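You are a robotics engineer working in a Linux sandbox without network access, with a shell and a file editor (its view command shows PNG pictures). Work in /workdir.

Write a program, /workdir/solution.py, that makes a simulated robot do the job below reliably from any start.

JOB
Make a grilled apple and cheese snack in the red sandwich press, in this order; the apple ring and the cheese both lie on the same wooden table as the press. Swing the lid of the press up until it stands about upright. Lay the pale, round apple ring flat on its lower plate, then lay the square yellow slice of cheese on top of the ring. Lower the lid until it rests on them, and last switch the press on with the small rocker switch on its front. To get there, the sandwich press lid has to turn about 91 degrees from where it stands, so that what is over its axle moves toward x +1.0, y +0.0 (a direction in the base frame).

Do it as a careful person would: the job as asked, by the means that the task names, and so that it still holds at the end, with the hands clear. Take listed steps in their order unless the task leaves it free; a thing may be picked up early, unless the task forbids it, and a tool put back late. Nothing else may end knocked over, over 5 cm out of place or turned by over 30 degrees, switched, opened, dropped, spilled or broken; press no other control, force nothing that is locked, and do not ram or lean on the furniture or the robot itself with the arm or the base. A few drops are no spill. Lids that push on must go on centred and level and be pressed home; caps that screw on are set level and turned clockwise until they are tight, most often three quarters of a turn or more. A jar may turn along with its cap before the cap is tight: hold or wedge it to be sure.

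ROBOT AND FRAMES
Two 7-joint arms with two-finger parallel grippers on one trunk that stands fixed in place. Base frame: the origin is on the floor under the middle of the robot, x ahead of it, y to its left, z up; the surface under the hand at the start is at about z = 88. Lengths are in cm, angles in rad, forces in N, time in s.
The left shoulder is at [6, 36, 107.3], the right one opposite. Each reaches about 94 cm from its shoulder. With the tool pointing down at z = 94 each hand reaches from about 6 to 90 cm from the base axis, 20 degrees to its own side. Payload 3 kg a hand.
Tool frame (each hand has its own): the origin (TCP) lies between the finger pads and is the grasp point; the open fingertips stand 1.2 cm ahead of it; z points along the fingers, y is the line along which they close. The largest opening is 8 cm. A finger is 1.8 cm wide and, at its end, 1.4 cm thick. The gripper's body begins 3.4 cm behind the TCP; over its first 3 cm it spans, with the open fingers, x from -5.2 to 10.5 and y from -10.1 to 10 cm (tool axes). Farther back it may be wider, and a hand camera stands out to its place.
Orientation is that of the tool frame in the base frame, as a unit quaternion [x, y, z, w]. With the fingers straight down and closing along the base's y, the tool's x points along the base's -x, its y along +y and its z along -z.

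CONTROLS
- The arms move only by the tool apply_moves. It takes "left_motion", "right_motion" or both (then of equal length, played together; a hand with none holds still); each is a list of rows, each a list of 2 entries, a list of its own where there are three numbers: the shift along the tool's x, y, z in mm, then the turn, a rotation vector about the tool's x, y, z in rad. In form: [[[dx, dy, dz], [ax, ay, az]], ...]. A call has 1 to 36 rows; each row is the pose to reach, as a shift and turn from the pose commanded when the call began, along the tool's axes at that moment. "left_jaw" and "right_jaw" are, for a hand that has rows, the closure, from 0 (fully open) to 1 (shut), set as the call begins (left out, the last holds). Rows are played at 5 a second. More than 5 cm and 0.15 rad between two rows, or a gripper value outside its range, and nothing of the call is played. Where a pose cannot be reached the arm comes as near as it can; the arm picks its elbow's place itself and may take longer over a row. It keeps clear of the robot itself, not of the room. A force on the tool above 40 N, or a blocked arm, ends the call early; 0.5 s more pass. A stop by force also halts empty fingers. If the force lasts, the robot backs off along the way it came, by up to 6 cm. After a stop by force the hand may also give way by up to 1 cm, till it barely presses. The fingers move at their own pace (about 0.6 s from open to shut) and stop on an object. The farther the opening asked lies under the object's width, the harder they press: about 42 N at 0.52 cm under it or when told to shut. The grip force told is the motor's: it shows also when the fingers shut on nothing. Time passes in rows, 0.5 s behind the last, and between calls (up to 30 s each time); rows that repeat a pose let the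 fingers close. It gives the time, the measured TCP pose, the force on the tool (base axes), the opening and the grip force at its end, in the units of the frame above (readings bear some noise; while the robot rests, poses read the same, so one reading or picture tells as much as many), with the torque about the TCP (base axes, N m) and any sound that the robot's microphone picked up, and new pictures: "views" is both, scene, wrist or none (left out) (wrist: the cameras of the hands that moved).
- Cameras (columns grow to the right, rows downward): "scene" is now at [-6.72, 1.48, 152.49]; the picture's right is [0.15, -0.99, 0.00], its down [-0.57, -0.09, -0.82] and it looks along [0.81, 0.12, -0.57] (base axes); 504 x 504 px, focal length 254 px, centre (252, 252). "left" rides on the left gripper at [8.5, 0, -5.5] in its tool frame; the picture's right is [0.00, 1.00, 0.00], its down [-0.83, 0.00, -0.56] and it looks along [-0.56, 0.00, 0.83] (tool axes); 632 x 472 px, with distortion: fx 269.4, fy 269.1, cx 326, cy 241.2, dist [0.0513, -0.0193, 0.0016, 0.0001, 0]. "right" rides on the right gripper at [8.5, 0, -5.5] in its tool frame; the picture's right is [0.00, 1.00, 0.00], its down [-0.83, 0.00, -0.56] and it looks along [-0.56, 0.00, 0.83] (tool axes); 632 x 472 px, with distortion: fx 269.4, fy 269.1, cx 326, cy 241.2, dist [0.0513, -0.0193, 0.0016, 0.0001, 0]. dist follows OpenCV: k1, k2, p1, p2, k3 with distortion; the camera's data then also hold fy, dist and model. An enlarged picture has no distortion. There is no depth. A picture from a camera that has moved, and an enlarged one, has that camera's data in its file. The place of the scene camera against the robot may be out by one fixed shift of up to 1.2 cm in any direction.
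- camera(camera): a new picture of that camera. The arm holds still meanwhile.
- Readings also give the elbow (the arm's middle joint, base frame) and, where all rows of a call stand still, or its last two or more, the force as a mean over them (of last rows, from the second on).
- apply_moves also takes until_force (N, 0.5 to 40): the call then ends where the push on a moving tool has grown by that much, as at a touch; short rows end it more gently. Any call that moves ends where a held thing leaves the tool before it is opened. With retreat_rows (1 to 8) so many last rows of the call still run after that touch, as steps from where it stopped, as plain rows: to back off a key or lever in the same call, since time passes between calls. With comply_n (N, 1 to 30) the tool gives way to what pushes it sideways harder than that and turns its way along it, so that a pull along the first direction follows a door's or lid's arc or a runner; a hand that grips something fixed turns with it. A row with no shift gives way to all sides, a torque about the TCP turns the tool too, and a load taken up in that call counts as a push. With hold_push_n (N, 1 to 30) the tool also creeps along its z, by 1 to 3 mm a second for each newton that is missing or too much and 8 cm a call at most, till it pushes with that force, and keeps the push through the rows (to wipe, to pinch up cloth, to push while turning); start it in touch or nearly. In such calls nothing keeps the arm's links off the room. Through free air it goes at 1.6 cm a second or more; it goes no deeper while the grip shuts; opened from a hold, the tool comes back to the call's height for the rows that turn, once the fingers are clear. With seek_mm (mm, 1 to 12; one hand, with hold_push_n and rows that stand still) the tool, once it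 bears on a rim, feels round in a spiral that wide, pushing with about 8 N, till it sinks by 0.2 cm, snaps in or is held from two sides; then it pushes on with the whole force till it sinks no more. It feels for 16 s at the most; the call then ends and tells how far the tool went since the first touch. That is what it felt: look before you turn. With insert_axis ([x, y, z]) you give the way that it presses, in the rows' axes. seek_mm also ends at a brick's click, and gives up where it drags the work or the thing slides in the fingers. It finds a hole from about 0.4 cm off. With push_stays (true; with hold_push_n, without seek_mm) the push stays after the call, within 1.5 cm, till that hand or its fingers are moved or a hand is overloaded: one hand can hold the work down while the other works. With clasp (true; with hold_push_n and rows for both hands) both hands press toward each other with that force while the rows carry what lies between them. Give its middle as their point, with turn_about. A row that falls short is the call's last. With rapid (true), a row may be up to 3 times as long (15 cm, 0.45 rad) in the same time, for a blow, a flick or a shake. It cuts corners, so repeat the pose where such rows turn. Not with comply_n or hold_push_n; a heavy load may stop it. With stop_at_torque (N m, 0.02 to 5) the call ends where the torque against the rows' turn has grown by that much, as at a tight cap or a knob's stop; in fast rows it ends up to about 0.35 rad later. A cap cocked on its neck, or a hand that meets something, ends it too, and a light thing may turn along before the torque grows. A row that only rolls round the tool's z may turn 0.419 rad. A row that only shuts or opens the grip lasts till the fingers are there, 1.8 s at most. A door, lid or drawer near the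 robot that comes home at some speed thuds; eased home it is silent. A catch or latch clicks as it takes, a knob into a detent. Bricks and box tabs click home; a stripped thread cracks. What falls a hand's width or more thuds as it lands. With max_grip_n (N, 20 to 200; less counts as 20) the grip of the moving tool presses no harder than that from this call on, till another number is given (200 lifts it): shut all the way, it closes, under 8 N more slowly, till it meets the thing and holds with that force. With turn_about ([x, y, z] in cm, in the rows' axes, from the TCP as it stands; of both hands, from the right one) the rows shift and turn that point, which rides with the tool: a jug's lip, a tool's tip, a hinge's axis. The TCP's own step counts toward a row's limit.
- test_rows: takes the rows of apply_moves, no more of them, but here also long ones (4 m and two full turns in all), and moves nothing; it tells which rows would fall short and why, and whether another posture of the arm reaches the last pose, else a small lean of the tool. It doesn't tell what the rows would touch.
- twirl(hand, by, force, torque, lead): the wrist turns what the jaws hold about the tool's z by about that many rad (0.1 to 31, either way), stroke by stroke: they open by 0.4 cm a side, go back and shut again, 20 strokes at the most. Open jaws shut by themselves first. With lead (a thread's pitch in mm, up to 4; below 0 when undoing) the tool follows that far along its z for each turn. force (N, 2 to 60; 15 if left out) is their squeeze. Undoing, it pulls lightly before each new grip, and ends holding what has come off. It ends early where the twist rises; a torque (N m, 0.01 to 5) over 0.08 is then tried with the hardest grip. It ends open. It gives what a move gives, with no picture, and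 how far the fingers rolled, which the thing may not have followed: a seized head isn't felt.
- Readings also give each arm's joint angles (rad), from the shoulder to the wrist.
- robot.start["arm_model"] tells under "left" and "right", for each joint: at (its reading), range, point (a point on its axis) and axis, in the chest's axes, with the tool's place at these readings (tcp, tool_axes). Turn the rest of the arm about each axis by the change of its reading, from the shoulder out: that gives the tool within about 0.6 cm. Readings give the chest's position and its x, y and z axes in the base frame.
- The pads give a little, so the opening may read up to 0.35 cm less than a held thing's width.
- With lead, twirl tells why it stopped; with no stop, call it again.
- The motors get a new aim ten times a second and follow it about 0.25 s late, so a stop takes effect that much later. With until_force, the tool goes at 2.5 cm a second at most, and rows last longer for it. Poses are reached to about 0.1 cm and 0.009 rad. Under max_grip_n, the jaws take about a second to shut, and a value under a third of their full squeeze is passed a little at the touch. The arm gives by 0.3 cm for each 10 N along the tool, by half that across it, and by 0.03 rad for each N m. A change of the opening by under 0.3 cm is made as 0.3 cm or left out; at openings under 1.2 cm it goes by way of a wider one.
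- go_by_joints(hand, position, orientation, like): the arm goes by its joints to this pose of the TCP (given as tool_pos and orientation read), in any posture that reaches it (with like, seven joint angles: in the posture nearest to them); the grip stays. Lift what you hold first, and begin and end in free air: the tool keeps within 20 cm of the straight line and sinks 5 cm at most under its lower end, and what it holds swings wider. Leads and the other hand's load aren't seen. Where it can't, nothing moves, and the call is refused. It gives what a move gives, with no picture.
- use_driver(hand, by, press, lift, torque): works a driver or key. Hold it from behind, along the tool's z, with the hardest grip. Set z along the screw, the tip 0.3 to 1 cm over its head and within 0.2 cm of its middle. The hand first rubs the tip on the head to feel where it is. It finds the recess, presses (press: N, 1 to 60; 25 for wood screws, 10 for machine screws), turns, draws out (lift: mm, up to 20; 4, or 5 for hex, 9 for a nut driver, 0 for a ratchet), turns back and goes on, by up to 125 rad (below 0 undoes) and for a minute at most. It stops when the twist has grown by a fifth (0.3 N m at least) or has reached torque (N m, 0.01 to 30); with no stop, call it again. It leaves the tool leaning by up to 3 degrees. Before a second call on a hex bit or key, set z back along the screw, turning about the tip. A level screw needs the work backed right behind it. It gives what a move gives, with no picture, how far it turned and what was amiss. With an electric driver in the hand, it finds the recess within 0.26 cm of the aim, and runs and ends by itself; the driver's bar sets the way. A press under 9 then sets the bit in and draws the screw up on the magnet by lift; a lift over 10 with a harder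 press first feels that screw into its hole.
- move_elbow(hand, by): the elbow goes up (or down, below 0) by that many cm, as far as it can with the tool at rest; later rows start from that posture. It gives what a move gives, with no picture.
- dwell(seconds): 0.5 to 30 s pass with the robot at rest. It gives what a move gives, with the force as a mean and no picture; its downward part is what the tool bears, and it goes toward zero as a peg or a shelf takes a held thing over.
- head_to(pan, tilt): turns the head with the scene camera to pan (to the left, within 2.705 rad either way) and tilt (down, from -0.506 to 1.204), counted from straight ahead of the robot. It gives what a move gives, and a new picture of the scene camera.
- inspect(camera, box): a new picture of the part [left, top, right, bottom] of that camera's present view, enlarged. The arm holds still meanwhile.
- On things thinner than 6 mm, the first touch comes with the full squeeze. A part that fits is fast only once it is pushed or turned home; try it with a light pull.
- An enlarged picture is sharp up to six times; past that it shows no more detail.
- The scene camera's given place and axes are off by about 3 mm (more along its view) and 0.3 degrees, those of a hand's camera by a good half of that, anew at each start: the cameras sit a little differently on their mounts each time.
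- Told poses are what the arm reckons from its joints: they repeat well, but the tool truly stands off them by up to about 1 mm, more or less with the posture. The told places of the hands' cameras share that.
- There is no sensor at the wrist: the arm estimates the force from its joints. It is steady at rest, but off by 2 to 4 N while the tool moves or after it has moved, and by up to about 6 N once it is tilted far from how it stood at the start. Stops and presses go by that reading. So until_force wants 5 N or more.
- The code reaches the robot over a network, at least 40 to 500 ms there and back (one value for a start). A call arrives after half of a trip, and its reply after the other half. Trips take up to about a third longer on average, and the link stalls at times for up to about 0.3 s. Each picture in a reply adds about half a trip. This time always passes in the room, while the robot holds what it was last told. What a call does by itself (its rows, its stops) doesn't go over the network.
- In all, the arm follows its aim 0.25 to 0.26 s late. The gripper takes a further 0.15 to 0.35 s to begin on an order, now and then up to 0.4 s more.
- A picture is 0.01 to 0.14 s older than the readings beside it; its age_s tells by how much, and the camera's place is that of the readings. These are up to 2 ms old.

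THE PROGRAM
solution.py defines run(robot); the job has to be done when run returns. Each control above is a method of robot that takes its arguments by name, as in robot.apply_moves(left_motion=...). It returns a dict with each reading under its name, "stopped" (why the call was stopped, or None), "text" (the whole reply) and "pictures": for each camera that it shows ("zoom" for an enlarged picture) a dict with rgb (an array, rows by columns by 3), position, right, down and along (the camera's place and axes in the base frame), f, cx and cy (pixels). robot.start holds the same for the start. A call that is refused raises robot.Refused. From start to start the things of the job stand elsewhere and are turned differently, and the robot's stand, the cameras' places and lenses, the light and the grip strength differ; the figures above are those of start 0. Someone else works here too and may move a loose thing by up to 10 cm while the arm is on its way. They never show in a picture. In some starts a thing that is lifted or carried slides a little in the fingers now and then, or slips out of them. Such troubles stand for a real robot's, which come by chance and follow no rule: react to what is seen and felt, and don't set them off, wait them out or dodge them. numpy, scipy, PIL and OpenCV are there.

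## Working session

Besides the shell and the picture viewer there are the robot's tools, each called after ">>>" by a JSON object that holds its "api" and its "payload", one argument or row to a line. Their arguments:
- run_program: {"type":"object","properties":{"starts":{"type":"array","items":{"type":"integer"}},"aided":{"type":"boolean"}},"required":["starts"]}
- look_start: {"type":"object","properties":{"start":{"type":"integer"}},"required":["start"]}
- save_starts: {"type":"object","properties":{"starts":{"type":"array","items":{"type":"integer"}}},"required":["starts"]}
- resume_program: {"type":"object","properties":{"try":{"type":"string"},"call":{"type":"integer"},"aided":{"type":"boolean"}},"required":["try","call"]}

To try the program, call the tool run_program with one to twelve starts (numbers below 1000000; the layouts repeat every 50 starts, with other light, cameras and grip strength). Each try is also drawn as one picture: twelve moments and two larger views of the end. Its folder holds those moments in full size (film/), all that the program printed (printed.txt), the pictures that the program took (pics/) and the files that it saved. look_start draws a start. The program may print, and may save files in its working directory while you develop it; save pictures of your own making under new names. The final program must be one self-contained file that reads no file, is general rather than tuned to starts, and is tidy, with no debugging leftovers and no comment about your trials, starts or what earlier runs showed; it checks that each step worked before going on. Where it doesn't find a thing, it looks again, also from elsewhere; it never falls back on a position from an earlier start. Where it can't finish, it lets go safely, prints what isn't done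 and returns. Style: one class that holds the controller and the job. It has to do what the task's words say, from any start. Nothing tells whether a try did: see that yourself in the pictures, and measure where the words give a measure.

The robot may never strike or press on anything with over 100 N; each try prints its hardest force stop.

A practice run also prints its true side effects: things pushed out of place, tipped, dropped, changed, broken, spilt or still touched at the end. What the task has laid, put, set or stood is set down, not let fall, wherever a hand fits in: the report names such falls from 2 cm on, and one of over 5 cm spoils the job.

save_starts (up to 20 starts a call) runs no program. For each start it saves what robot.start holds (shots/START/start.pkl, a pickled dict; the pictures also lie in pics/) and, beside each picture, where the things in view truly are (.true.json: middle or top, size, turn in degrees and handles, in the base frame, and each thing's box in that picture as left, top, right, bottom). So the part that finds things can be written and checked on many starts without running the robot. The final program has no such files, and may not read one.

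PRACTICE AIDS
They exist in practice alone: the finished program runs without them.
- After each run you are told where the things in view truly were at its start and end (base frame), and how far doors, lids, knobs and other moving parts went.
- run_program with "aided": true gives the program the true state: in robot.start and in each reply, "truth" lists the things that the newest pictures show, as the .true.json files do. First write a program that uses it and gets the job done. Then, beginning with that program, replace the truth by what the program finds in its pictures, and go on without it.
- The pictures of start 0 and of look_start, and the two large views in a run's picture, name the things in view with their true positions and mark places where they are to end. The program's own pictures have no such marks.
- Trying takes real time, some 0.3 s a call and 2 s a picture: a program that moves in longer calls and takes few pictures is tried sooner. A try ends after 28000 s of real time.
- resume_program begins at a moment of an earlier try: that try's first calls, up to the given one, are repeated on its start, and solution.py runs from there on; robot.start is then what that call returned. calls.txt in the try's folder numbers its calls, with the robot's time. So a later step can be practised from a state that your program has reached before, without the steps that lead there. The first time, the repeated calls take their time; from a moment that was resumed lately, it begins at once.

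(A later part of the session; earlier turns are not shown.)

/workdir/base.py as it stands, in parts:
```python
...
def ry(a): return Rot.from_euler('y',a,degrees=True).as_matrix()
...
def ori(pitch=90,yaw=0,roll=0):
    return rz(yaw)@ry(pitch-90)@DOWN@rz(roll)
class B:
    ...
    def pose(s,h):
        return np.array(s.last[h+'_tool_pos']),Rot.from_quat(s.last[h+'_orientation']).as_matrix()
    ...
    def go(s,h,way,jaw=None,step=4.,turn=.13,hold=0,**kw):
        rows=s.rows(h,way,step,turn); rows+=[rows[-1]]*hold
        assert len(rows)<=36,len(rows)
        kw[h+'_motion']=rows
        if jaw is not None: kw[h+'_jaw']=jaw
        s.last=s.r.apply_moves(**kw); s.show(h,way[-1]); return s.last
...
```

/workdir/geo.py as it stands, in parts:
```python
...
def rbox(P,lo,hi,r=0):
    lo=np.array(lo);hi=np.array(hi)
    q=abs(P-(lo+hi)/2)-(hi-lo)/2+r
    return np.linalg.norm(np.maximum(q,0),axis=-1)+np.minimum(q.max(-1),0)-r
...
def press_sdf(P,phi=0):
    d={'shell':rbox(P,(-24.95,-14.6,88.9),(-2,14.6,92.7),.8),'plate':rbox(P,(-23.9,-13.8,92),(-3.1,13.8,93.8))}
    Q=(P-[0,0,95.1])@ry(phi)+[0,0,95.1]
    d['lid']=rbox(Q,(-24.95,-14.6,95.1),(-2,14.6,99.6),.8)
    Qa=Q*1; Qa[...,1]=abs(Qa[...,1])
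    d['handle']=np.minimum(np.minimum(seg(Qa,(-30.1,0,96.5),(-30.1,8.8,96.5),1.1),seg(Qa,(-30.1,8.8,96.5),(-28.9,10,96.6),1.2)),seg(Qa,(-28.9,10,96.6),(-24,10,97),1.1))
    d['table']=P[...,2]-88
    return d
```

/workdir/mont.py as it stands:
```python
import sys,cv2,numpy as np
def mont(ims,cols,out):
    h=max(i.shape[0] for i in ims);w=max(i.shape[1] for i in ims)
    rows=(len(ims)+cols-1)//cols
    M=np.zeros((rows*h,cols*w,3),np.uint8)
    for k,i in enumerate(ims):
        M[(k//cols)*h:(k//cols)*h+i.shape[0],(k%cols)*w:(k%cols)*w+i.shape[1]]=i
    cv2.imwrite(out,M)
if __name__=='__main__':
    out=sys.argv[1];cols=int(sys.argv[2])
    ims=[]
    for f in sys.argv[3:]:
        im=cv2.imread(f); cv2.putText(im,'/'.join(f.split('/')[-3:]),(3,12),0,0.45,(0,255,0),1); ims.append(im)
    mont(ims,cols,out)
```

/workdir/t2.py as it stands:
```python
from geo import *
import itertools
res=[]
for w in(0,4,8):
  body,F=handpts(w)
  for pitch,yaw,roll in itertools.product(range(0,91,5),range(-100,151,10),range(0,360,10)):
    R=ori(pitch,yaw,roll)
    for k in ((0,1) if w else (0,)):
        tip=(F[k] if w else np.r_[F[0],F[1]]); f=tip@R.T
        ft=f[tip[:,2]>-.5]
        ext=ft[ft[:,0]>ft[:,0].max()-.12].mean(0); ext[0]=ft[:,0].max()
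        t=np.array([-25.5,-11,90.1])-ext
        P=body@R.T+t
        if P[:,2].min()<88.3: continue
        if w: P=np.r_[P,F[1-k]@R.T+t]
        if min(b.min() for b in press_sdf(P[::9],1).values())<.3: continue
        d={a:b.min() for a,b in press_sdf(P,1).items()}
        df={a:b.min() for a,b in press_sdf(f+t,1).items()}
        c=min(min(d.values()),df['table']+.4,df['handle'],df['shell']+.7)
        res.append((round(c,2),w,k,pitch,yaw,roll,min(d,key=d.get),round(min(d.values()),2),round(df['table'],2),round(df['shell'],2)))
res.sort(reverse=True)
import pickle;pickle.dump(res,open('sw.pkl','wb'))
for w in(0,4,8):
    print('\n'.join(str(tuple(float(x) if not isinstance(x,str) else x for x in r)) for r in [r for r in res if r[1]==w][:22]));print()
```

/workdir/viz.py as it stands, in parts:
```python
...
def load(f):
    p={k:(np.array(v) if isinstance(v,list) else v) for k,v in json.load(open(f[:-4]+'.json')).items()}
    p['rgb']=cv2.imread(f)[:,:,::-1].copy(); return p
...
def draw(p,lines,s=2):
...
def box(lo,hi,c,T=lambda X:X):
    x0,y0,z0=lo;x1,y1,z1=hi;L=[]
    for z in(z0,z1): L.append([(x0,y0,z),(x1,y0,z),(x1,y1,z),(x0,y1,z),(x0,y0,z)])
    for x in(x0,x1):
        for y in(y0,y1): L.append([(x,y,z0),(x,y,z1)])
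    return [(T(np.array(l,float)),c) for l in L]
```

```bash
cd /workdir; python3 mont.py v/a.png 3 $(for i in 041 043 044 047 049 052 056 059 065; do ls runs/005_start0/pics/${i}_right.png; done); python3 mont.py v/b.png 3 $(for i in 067_right 073_left 076_left 079_left 081_left 083_left 084_left 084_scene 086_zoom; do ls runs/005_start0/pics/${i}.png; done)
```

```text
(no output)
```

View /workdir/v/a.png

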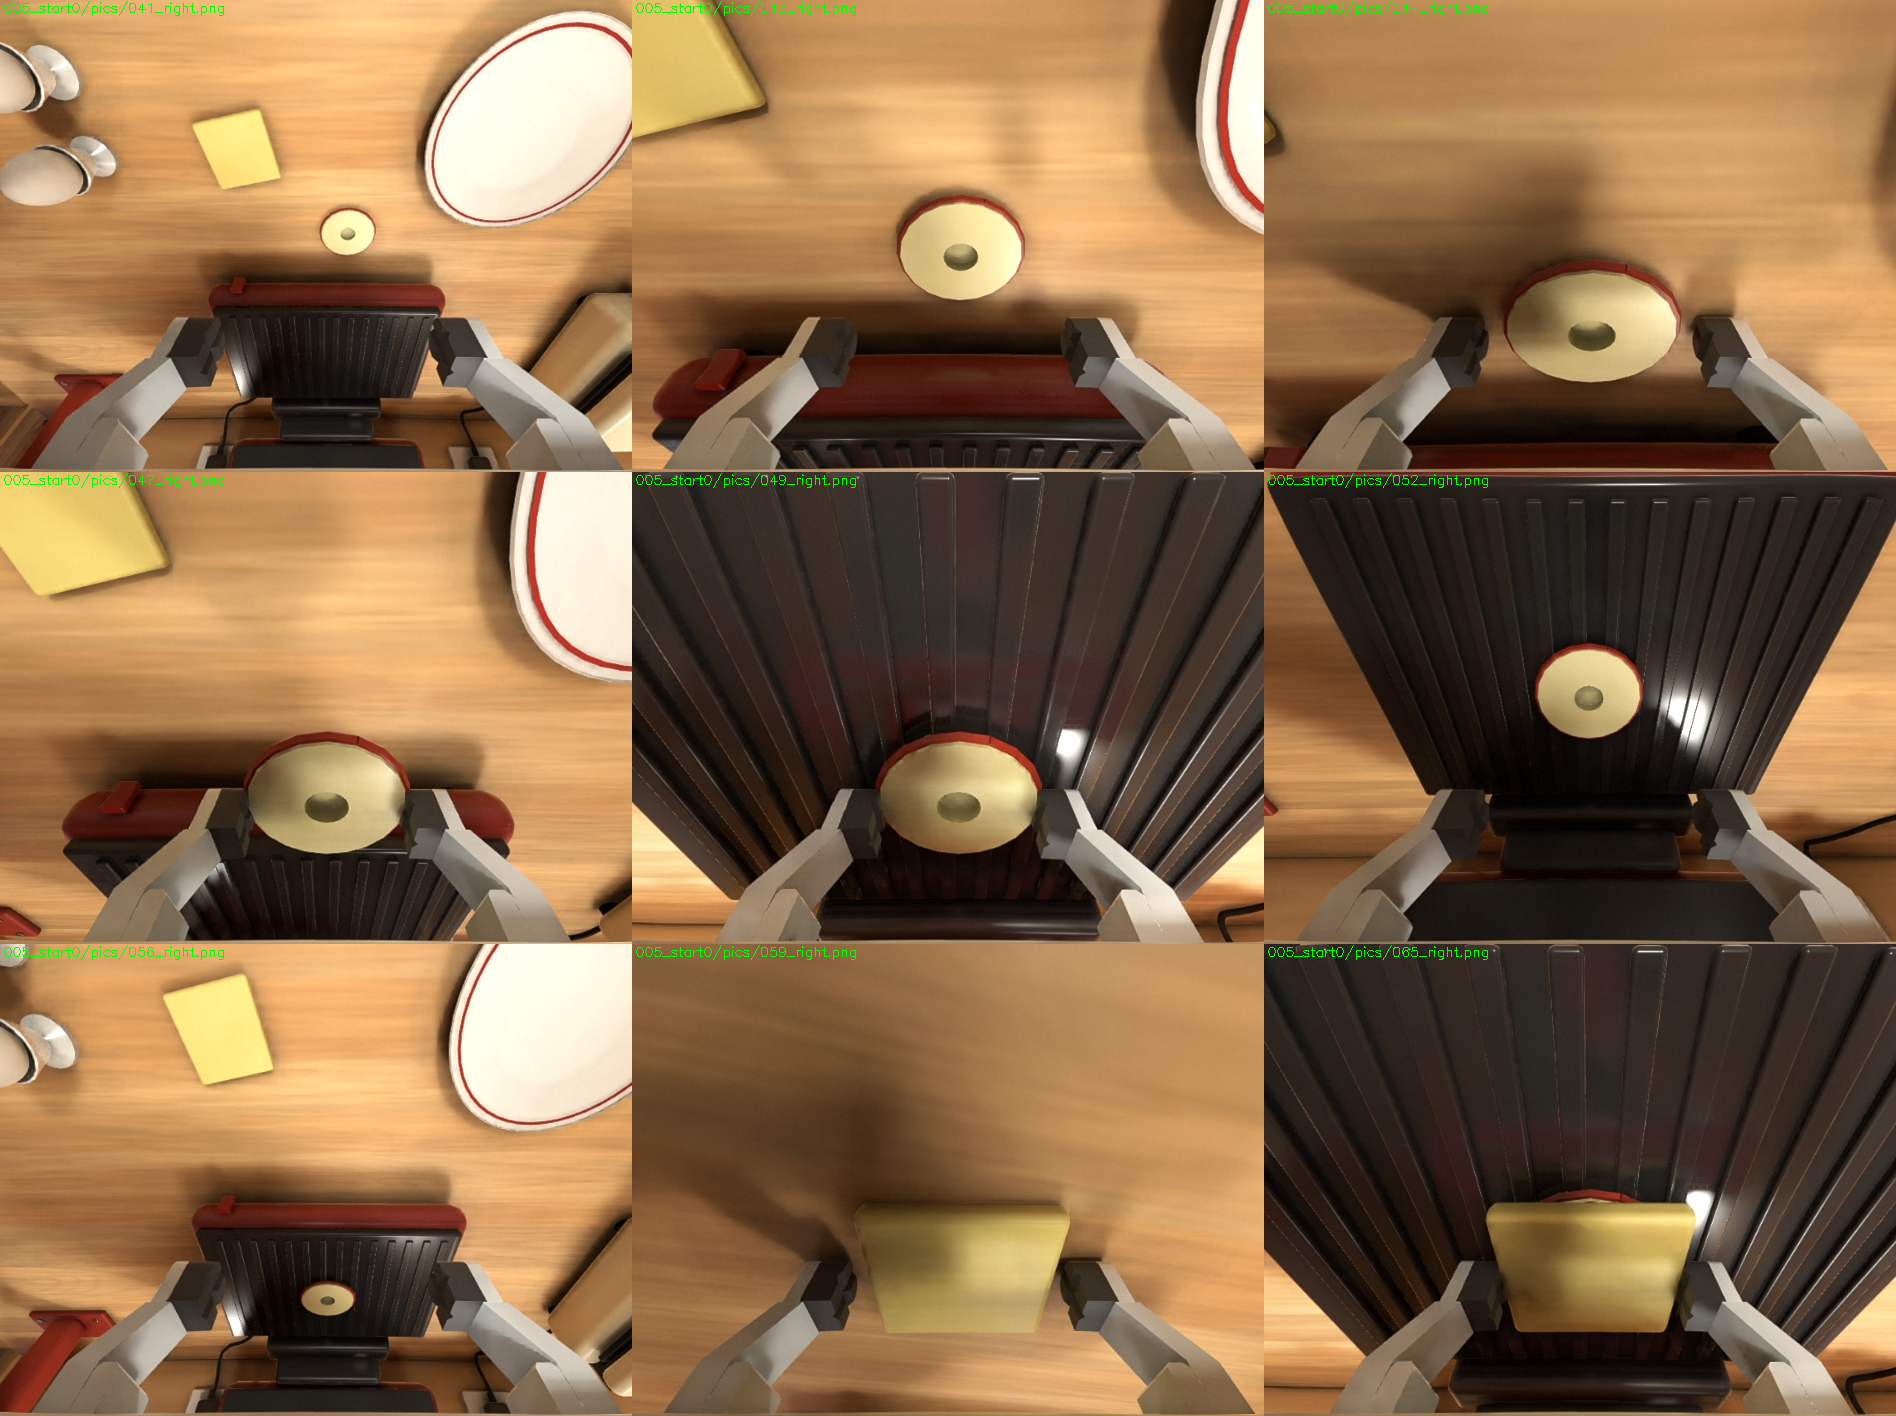

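View /workdir/v/b.png

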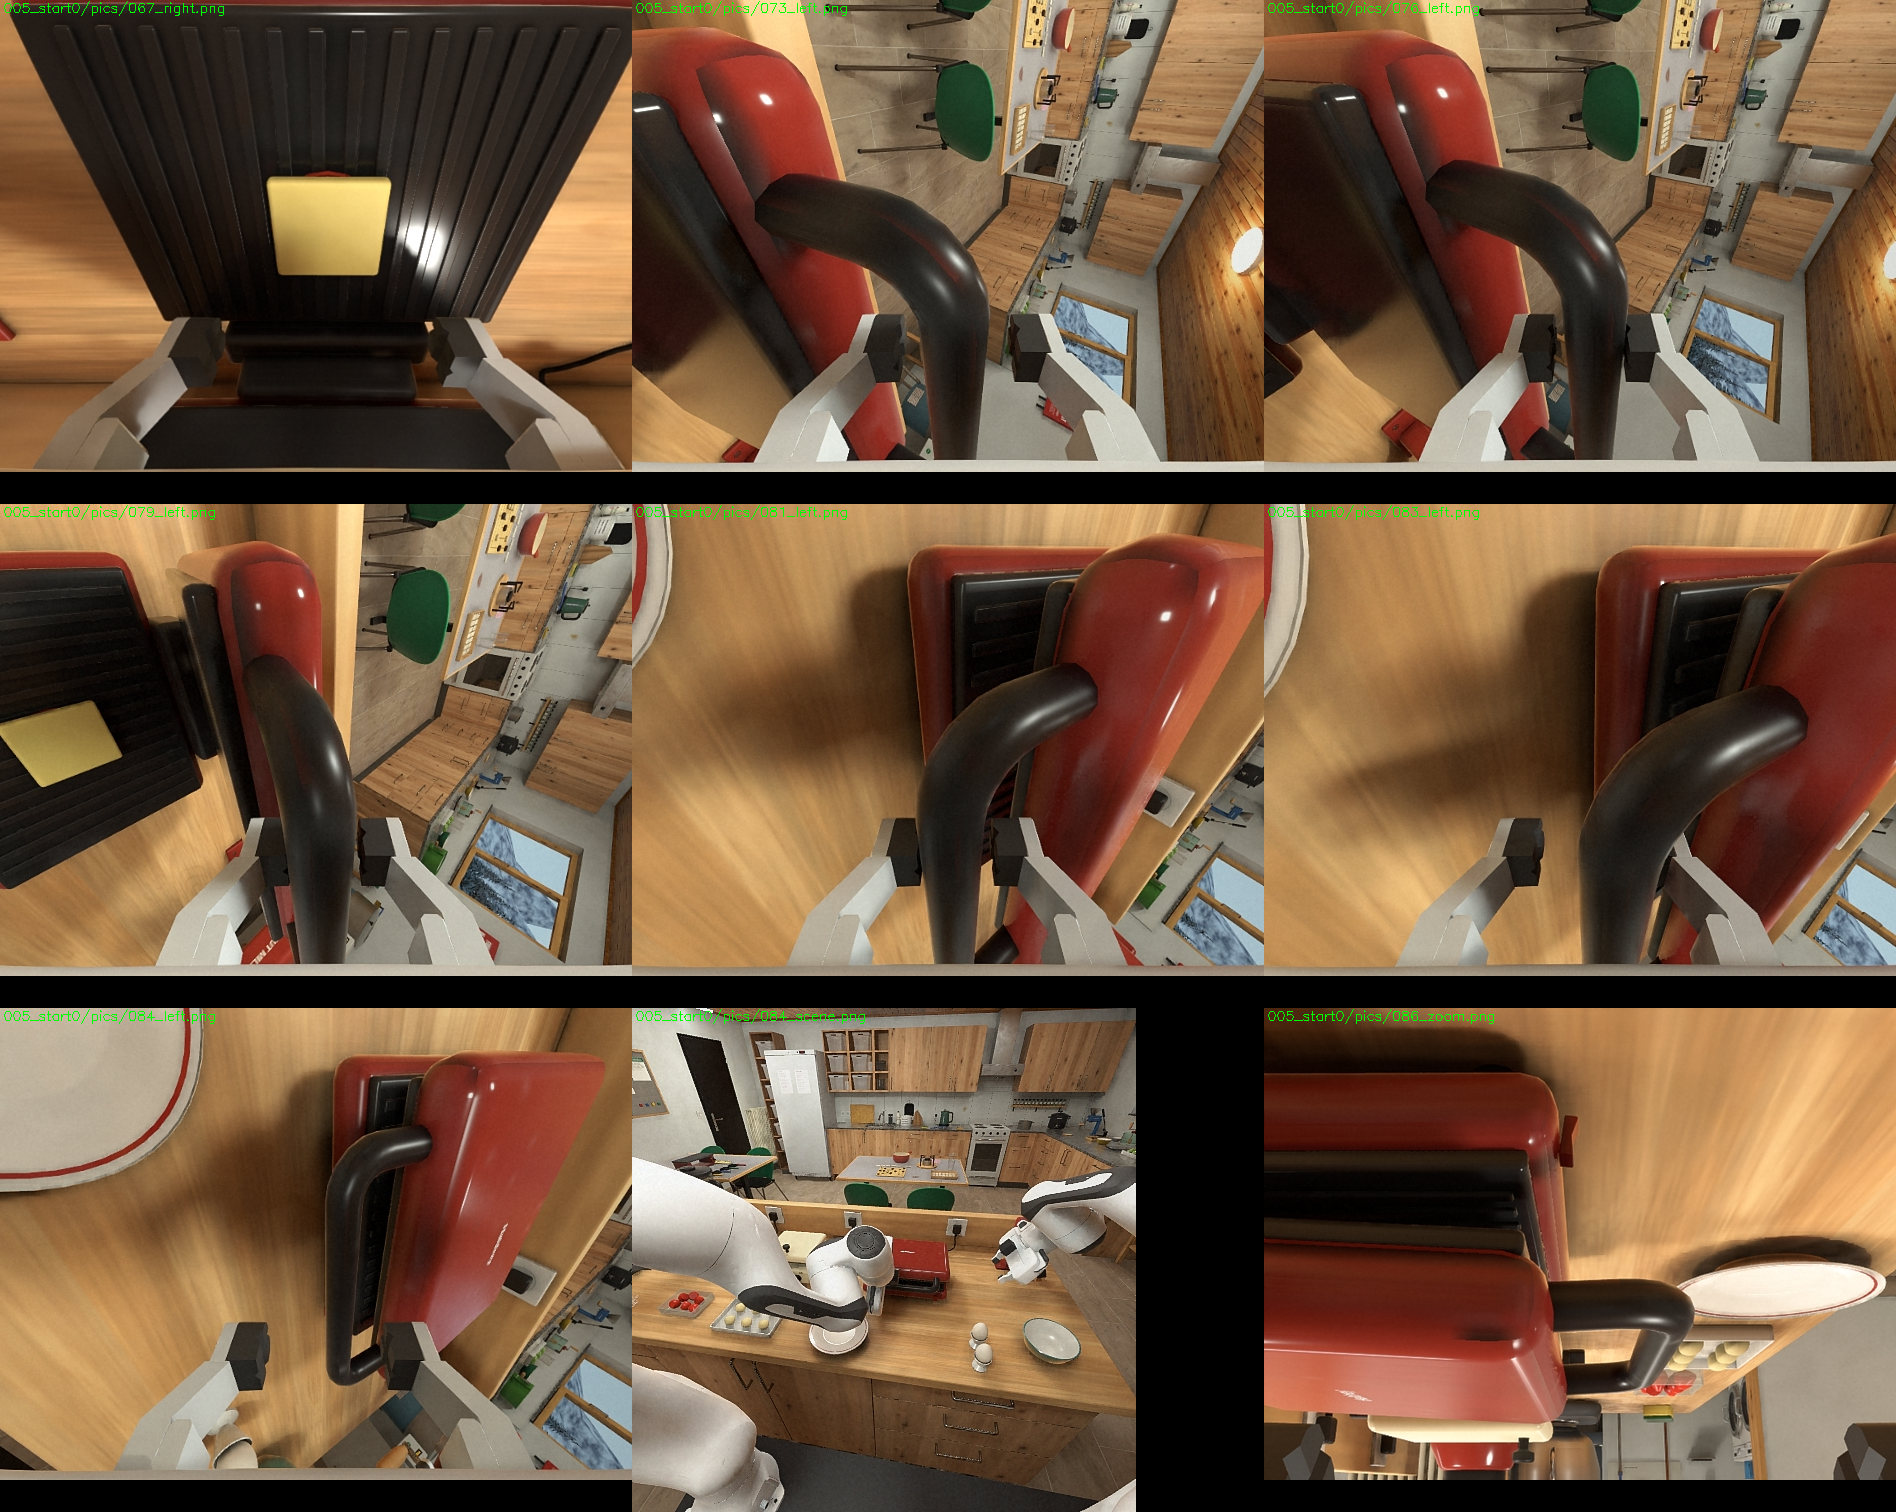

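```bash
cd /workdir; python3 - <<'E'
import re
s=open('geo.py').read()
s=s.replace("d['lid']=rbox(Q,(-24.95,-14.6,95.1),(-2,14.6,99.6),.8)","d['lid']=np.minimum(rbox(Q,(-24.95,-14.6,95.5),(-2,14.6,99.6),.5),rbox(Q,(-23.9,-13.8,94.7),(-3,13.8,96)))")
open('geo.py','w').write(s)
s=open('t2.py').read().replace(',1).',',3).').replace('[:22]','[:30]')
open('t2.py','w').write(s)
E
python3 t2.py; python3 - <<'E'
import pickle
res=pickle.load(open('/workdir/sw.pkl','rb'))
for yaw in range(-60,100,10):
    for w in (0,8):
        r=[r for r in res if r[4]==yaw and r[1]==w][:2]
        print(yaw,[tuple(float(x) if not isinstance(x,str) else x for x in q) for q in r])
E
```

```text
(-0.18, 0.0, 0.0, 50.0, 20.0, 150.0, 'handle', -0.18, 0.2, 0.55)

(0.06, 4.0, 1.0, 35.0, -20.0, 170.0, 'handle', 0.06, 0.63, 0.55)
(0.06, 4.0, 0.0, 30.0, 50.0, 200.0, 'lid', 0.06, 0.64, 0.55)
(0.03, 4.0, 0.0, 30.0, 40.0, 200.0, 'handle', 0.03, 0.64, 0.55)
(-0.02, 4.0, 0.0, 50.0, 30.0, 170.0, 'lid', -0.02, 0.8, 0.55)
(-0.02, 4.0, 0.0, 45.0, 20.0, 170.0, 'lid', -0.02, 0.67, 0.55)
(-0.14, 4.0, 0.0, 55.0, 40.0, 170.0, 'handle', -0.14, 0.84, 0.55)
(-0.17, 4.0, 1.0, 35.0, -10.0, 170.0, 'handle', -0.17, 0.55, 0.55)
(-0.19, 4.0, 1.0, 35.0, 0.0, 170.0, 'lid', -0.19, 0.53, 0.55)
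(-0.3, 4.0, 0.0, 55.0, 50.0, 180.0, 'lid', -0.3, 0.96, 0.55)
(-0.4, 4.0, 0.0, 35.0, 30.0, 200.0, 'lid', -0.4, 0.68, 0.55)
(-0.45, 4.0, 0.0, 35.0, 40.0, 200.0, 'lid', -0.45, 0.71, 0.55)
(-0.47, 4.0, 0.0, 35.0, 50.0, 200.0, 'lid', -0.47, 0.71, 0.55)

(0.72, 8.0, 1.0, 30.0, -20.0, 160.0, 'handle', 0.72, 0.55, 0.55)
(0.7, 8.0, 0.0, 30.0, 70.0, 200.0, 'handle', 0.7, 0.57, 0.55)
(0.66, 8.0, 1.0, 35.0, -20.0, 170.0, 'lid', 0.66, 0.63, 0.55)
(0.65, 8.0, 1.0, 30.0, -10.0, 160.0, 'lid', 0.65, 0.43, 0.55)
(0.49, 8.0, 1.0, 30.0, 40.0, 150.0, 'handle', 0.49, 0.82, 0.55)
(0.47, 8.0, 0.0, 30.0, 60.0, 200.0, 'handle', 0.47, 0.57, 0.55)
(0.45, 8.0, 1.0, 30.0, -30.0, 160.0, 'handle', 0.45, 0.59, 0.55)
(0.43, 8.0, 1.0, 35.0, -30.0, 170.0, 'handle', 0.43, 0.63, 0.55)
(0.37, 8.0, 0.0, 35.0, 70.0, 200.0, 'handle', 0.37, 0.64, 0.55)
(0.35, 8.0, 0.0, 30.0, 80.0, 200.0, 'shell', 0.35, 0.44, 0.12)
(0.29, 8.0, 1.0, 30.0, 0.0, 160.0, 'lid', 0.29, 0.3, 0.55)
(0.28, 8.0, 0.0, 45.0, 40.0, 190.0, 'lid', 0.28, 0.85, 0.55)
(0.25, 8.0, 0.0, 50.0, 50.0, 190.0, 'handle', 0.25, 0.86, 0.55)
(0.24, 8.0, 0.0, 35.0, 80.0, 200.0, 'handle', 0.24, 0.49, 0.07)
(0.23, 8.0, 1.0, 35.0, -30.0, 160.0, 'lid', 0.23, 0.68, 0.55)
(0.23, 8.0, 0.0, 30.0, 50.0, 200.0, 'handle', 0.23, 0.64, 0.55)
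(0.2, 8.0, 1.0, 35.0, -10.0, 170.0, 'lid', 0.2, 0.55, 0.55)
(0.2, 8.0, 1.0, 30.0, -40.0, 160.0, 'handle', 0.2, 0.64, 0.55)
(0.15, 8.0, 0.0, 30.0, 40.0, 210.0, 'lid', 0.15, 0.69, 0.55)
(0.12, 8.0, 0.0, 40.0, 30.0, 190.0, 'handle', 0.12, 0.72, 0.55)
(0.12, 8.0, 0.0, 35.0, 20.0, 190.0, 'handle', 0.12, 0.63, 0.55)
(0.11, 8.0, 0.0, 30.0, 50.0, 210.0, 'lid', 0.11, 0.75, 0.55)
(0.1, 8.0, 0.0, 30.0, 70.0, 210.0, 'lid', 0.1, 0.68, 0.55)
(0.09, 8.0, 0.0, 30.0, 60.0, 210.0, 'lid', 0.09, 0.68, 0.55)
(0.05, 8.0, 0.0, 45.0, 50.0, 190.0, 'handle', 0.05, 0.75, 0.55)
(0.03, 8.0, 0.0, 55.0, 80.0, 200.0, 'plate', 0.03, 0.7, 0.12)
(0.02, 8.0, 1.0, 30.0, 50.0, 150.0, 'plate', 0.02, 1.16, 0.55)
(0.02, 8.0, 0.0, 50.0, 60.0, 190.0, 'handle', 0.02, 0.86, 0.55)
(0.02, 8.0, 0.0, 50.0, 30.0, 180.0, 'lid', 0.02, 0.94, 0.55)
(0.01, 8.0, 0.0, 50.0, 70.0, 200.0, 'handle', 0.01, 0.81, 0.55)

-60 []
-60 []
-50 []
-50 []
-40 []
-40 [(0.2, 8.0, 1.0, 30.0, -40.0, 160.0, 'handle', 0.2, 0.64, 0.55), (-0.12, 8.0, 1.0, 30.0, -40.0, 150.0, 'handle', -0.12, 0.69, 0.55)]
-30 []
-30 [(0.45, 8.0, 1.0, 30.0, -30.0, 160.0, 'handle', 0.45, 0.59, 0.55), (0.43, 8.0, 1.0, 35.0, -30.0, 170.0, 'handle', 0.43, 0.63, 0.55)]
-20 []
-20 [(0.72, 8.0, 1.0, 30.0, -20.0, 160.0, 'handle', 0.72, 0.55, 0.55), (0.66, 8.0, 1.0, 35.0, -20.0, 170.0, 'lid', 0.66, 0.63, 0.55)]
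-10 []
-10 [(0.65, 8.0, 1.0, 30.0, -10.0, 160.0, 'lid', 0.65, 0.43, 0.55), (0.2, 8.0, 1.0, 35.0, -10.0, 170.0, 'lid', 0.2, 0.55, 0.55)]
0 []
0 [(0.29, 8.0, 1.0, 30.0, 0.0, 160.0, 'lid', 0.29, 0.3, 0.55)]
10 []
10 [(-0.05, 8.0, 0.0, 40.0, 10.0, 180.0, 'lid', -0.05, 0.72, 0.55), (-0.06, 8.0, 0.0, 35.0, 10.0, 190.0, 'handle', -0.06, 0.55, 0.55)]
20 [(-0.18, 0.0, 0.0, 50.0, 20.0, 150.0, 'handle', -0.18, 0.2, 0.55)]
20 [(0.12, 8.0, 0.0, 35.0, 20.0, 190.0, 'handle', 0.12, 0.63, 0.55), (-0.02, 8.0, 0.0, 40.0, 20.0, 180.0, 'handle', -0.02, 0.72, 0.55)]
30 []
30 [(0.12, 8.0, 0.0, 40.0, 30.0, 190.0, 'handle', 0.12, 0.72, 0.55), (0.02, 8.0, 0.0, 50.0, 30.0, 180.0, 'lid', 0.02, 0.94, 0.55)]
40 []
40 [(0.49, 8.0, 1.0, 30.0, 40.0, 150.0, 'handle', 0.49, 0.82, 0.55), (0.28, 8.0, 0.0, 45.0, 40.0, 190.0, 'lid', 0.28, 0.85, 0.55)]
50 []
50 [(0.25, 8.0, 0.0, 50.0, 50.0, 190.0, 'handle', 0.25, 0.86, 0.55), (0.23, 8.0, 0.0, 30.0, 50.0, 200.0, 'handle', 0.23, 0.64, 0.55)]
60 []
60 [(0.47, 8.0, 0.0, 30.0, 60.0, 200.0, 'handle', 0.47, 0.57, 0.55), (0.09, 8.0, 0.0, 30.0, 60.0, 210.0, 'lid', 0.09, 0.68, 0.55)]
70 []
70 [(0.7, 8.0, 0.0, 30.0, 70.0, 200.0, 'handle', 0.7, 0.57, 0.55), (0.37, 8.0, 0.0, 35.0, 70.0, 200.0, 'handle', 0.37, 0.64, 0.55)]
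80 []
80 [(0.35, 8.0, 0.0, 30.0, 80.0, 200.0, 'shell', 0.35, 0.44, 0.12), (0.24, 8.0, 0.0, 35.0, 80.0, 200.0, 'handle', 0.24, 0.49, 0.07)]
90 []
90 []
```

```bash
cd /workdir; cat > ex4.py <<'E'
def run(robot):
    b=B(robot)
    b.go('left',[((45,30,135),ori()),((45,24,122),ori(50,-90))])
    def shot(name,X,half):
        p=robot.camera(camera='left')['pictures']['left']; d=np.array(X)-p['position']
        u=p['cx']+p['f']*(d@p['right'])/(d@p['along']); v=p['cy']+p['f']*(d@p['down'])/(d@p['along'])
        r=robot.inspect(camera='left',box=[int(u-half*4/3),int(max(0,v-half)),int(u+half*4/3),int(min(472,v+half))])
        pickle.dump({'pic':r['pictures']['zoom'],'pose':b.pose('right'),'q':b.last['right_joint angles']},open(name+'.pkl','wb'))
    for k,yaw in enumerate((0,45,90,135,180)):
        b.go('right',[((45,-3,108),ori(90,yaw))],hold=2)
        shot('h%d'%k,(45,-3,116),95)
    b.go('right',[((45,-3,108),ori(90,90))])
    b.go('right',[((45,4,112),ori(35,90))],hold=2)
    shot('h5',(45,-2,115),100)
    b.go('right',[((45,4,116),ori(0,90))],hold=2)
    shot('h6',(45,-2,116),100)
    b.go('right',[((45,-3,108),ori(90,90))])
    shot('h7',(49.7,-3,109),30)
    b.go('right',[((45,-3,108),ori(90,0))])
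    shot('h8',(45,1,109),30)
E
cat base.py ex4.py > solution.py
```

```text
(no output)
```

>>> {"api": "run_program", "payload": {
  "starts": [0],
  "aided": true
}}

```text
start 0: the program ran to its end; ended at 34 s after 29 calls; force stops 0; side effects: none; picture: runs/006_start0/film.png
truly, at the start (base frame, cm): sandwich press lid middle [70.3, 5.0, 97.3], turned to -0.0 degrees (shut 0.0, open 100.0); apple ring middle [52.8, 7.5, 88.3], turned 161.0 degrees; raclette cheese middle [43.3, -3.6, 88.4], turned 12.0 degrees; sandwich press switch middle [58.9, -6.0, 90.8], turned to -7.0 degrees (shut -7.0, open 7.0)
truly, at the end (base frame, cm): sandwich press lid middle [70.3, 5.0, 97.3], turned to -0.0 degrees (shut 0.0, open 100.0); apple ring middle [52.8, 7.5, 88.3], turned 161.0 degrees; raclette cheese middle [43.3, -3.6, 88.4], turned 12.0 degrees; sandwich press switch middle [58.9, -6.0, 90.8], turned to -7.0 degrees (shut -7.0, open 7.0); white egg middle [44.0, -18.0, 94.2], turned -91.0 degrees; white egg middle [37.0, -18.0, 94.2], turned -91.0 degrees; egg cup middle [44.0, -18.0, 90.2], turned -90.0 degrees; egg cup middle [37.0, -18.0, 90.2], turned -90.0 degrees; wafer plate middle [42.0, 23.0, 89.2], turned -90.0 degrees; sandwich press middle [72.6, 5.0, 91.4], turned -90.0 degrees; baking bowl middle [45.0, -37.0, 91.0], turned 144.0 degrees; wafer iron dial middle [59.8, 44.5, 92.2], turned to 0.0 degrees (shut 0.0, open 60.0); chilled dough ball middle [45.6, 46.9, 89.6], turned -91.0 degrees; top tin drawer middle [53.7, -20.0, 73.1], slid to 0.0 (shut 0.0, open 41.0); chilled dough ball middle [40.1, 46.9, 89.6], turned -91.0 degrees; nut mill crank middle [66.6, -37.0, 102.5], turned to 0.0 degrees (shut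 0.0, open 360.0)
truly, parts that move: sandwich press lid turns from 0 (shut) to 100 (open) degrees: -0 at the start, -0 to -0 on the way, -0 at the end; sandwich press switch turns from -7 (shut) to 7 (open) degrees: -7 at the start, -7 to -7 on the way, -7 at the end; wafer iron dial turns from 0 (shut) to 60 (open) degrees: 0 at the start, 0 to 0 on the way, 0 at the end; wafer iron lid turns from 0 (shut) to 100 (open) degrees: -0 at the start, -0 to -0 on the way, -0 at the end; top tin drawer slides from 0 (shut) to 410 (open) mm: 0 at the start, 0 to 0 on the way, 0 at the end; nut mill crank turns from 0 (shut) to 360 (open) degrees: 0 at the start, 0 to 0 on the way, 0 at the end
t=4.1 left [ 45.02  24.02 121.98] err [ 0.02  0.02 -0.02] 0.006 F [0.5, 2.8, 0.6] T [-0.04, 0.17, 0.06] w 8.0 0.0 q [0.661, -0.641, -0.511, 2.349, 0.408, 1.234, -1.468] None 
t=6.9 right [ 44.92  -3.04 108.  ] err [-0.08 -0.04  0.  ] 0.002 F [-0.5, -0.4, 0.8] T [-0.03, -0.03, 0.07] w 8.0 0.0 q [0.407, -0.122, 0.286, 2.182, 0.04, 1.079, 0.672] None 
t=9.7 right [ 45.01  -2.95 108.01] err [0.01 0.05 0.01] 0.004 F [-0.2, -1.1, -0.2] T [0.19, -0.07, 0.04] w 8.0 0.0 q [0.445, -0.117, 0.25, 2.176, 0.033, 1.08, -0.112] None 
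t=12.4 right [ 45.03  -3.04 108.  ] err [ 0.03 -0.04  0.  ] 0.004 F [-0.2, 0.3, -0.4] T [-0.09, -0.05, 0.02] w 8.0 0.0 q [0.482, -0.12, 0.213, 2.183, 0.028, 1.072, -0.888] None 
t=15.2 right [ 44.97  -2.97 108.01] err [-0.03  0.03  0.01] 0.004 F [-0.2, -1.0, -1.4] T [-0.02, 0.03, 0.09] w 8.0 0.1 q [0.52, -0.115, 0.178, 2.176, 0.021, 1.08, -1.667] None 
t=17.9 right [ 44.98  -2.99 108.01] err [-0.02  0.01  0.01] 0.003 F [0.1, -0.2, 0.1] T [-0.05, 0.09, 0.11] w 8.0 0.2 q [0.555, -0.117, 0.143, 2.18, 0.016, 1.079, -2.45] None 
t=21.5 right [ 45.02  -3.01 108.01] err [ 0.02 -0.01  0.01] 0.005 F [0.0, -0.1, -0.6] T [-0.14, 0.13, 0.05] w 8.0 0.1 q [0.471, -0.115, 0.223, 2.176, 0.03, 1.082, -0.888] None 
t=24.1 right [ 44.98   3.95 112.02] err [-0.02 -0.05  0.02] 0.007 F [-0.2, 0.2, -1.7] T [-0.33, -0.3, -0.26] w 8.0 0.1 q [0.639, -0.187, 0.031, 2.342, 1.283, 0.737, -1.815] None 
t=26.4 right [ 45.04   4.03 115.99] err [ 0.04  0.03 -0.01] 0.008 F [0.3, 0.8, -1.0] T [-0.54, -0.22, -0.37] w 8.0 0.1 q [0.637, -0.164, -0.101, 2.414, 1.911, 1.157, -2.327] None 
t=30.0 right [ 44.9   -3.05 107.97] err [-0.1  -0.05 -0.03] 0.007 F [-0.9, 1.8, 0.0] T [-0.19, -0.09, 0.07] w 8.0 0.1 q [0.431, -0.12, 0.264, 2.182, 0.037, 1.08, -0.89] None 
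t=33.6 right [ 44.99  -2.98 108.  ] err [-0.01  0.02  0.  ] 0.003 F [-1.4, 0.7, 0.0] T [-0.32, -0.23, 0.16] w 8.0 0.1 q [0.344, -0.122, 0.347, 2.18, 0.047, 1.075, 0.665] None
```

```bash
cd /workdir; cat > t3.py <<'E'
from viz import *
from mont import mont
import sys
ims=[]
for k in eval(sys.argv[1]):
    d=pickle.load(open(f'runs/006_start0/h{k}.pkl','rb')); p,R=d['pose']
    T=lambda X:X@R.T+p
    L=box((-2,-10.1,-11),(2,10,-3.4),(0,255,0),T)+box((-5.2,-2,-8.3),(-3,2,-4.3),(255,0,255),T)
    L+=box((-1.45,-1.45,-1.45),(1.45,1.45,1.45),(0,255,255),lambda X:T(X@ry(-34).T+[8.5,0,-5.5]))
    L+=box((-.9,4,-.9),(.9,5.4,1.2),(255,255,0),T)+box((-.9,-5.4,-.9),(.9,-4,1.2),(255,255,0),T)
    a=np.linspace(0,6.3,20)
    for z in(-11,-15.5): L.append((T(np.c_[4.4*np.cos(a),4.4*np.sin(a),z+0*a]),(0,0,255)))
    ims.append(draw(d['pic'],L,1.4))
mont(ims,2,sys.argv[2])
E
python3 t3.py "[0,1,2,3]" v/a.png; python3 t3.py "[5,6,7,8]" v/b.png
```

```text
(no output)
```

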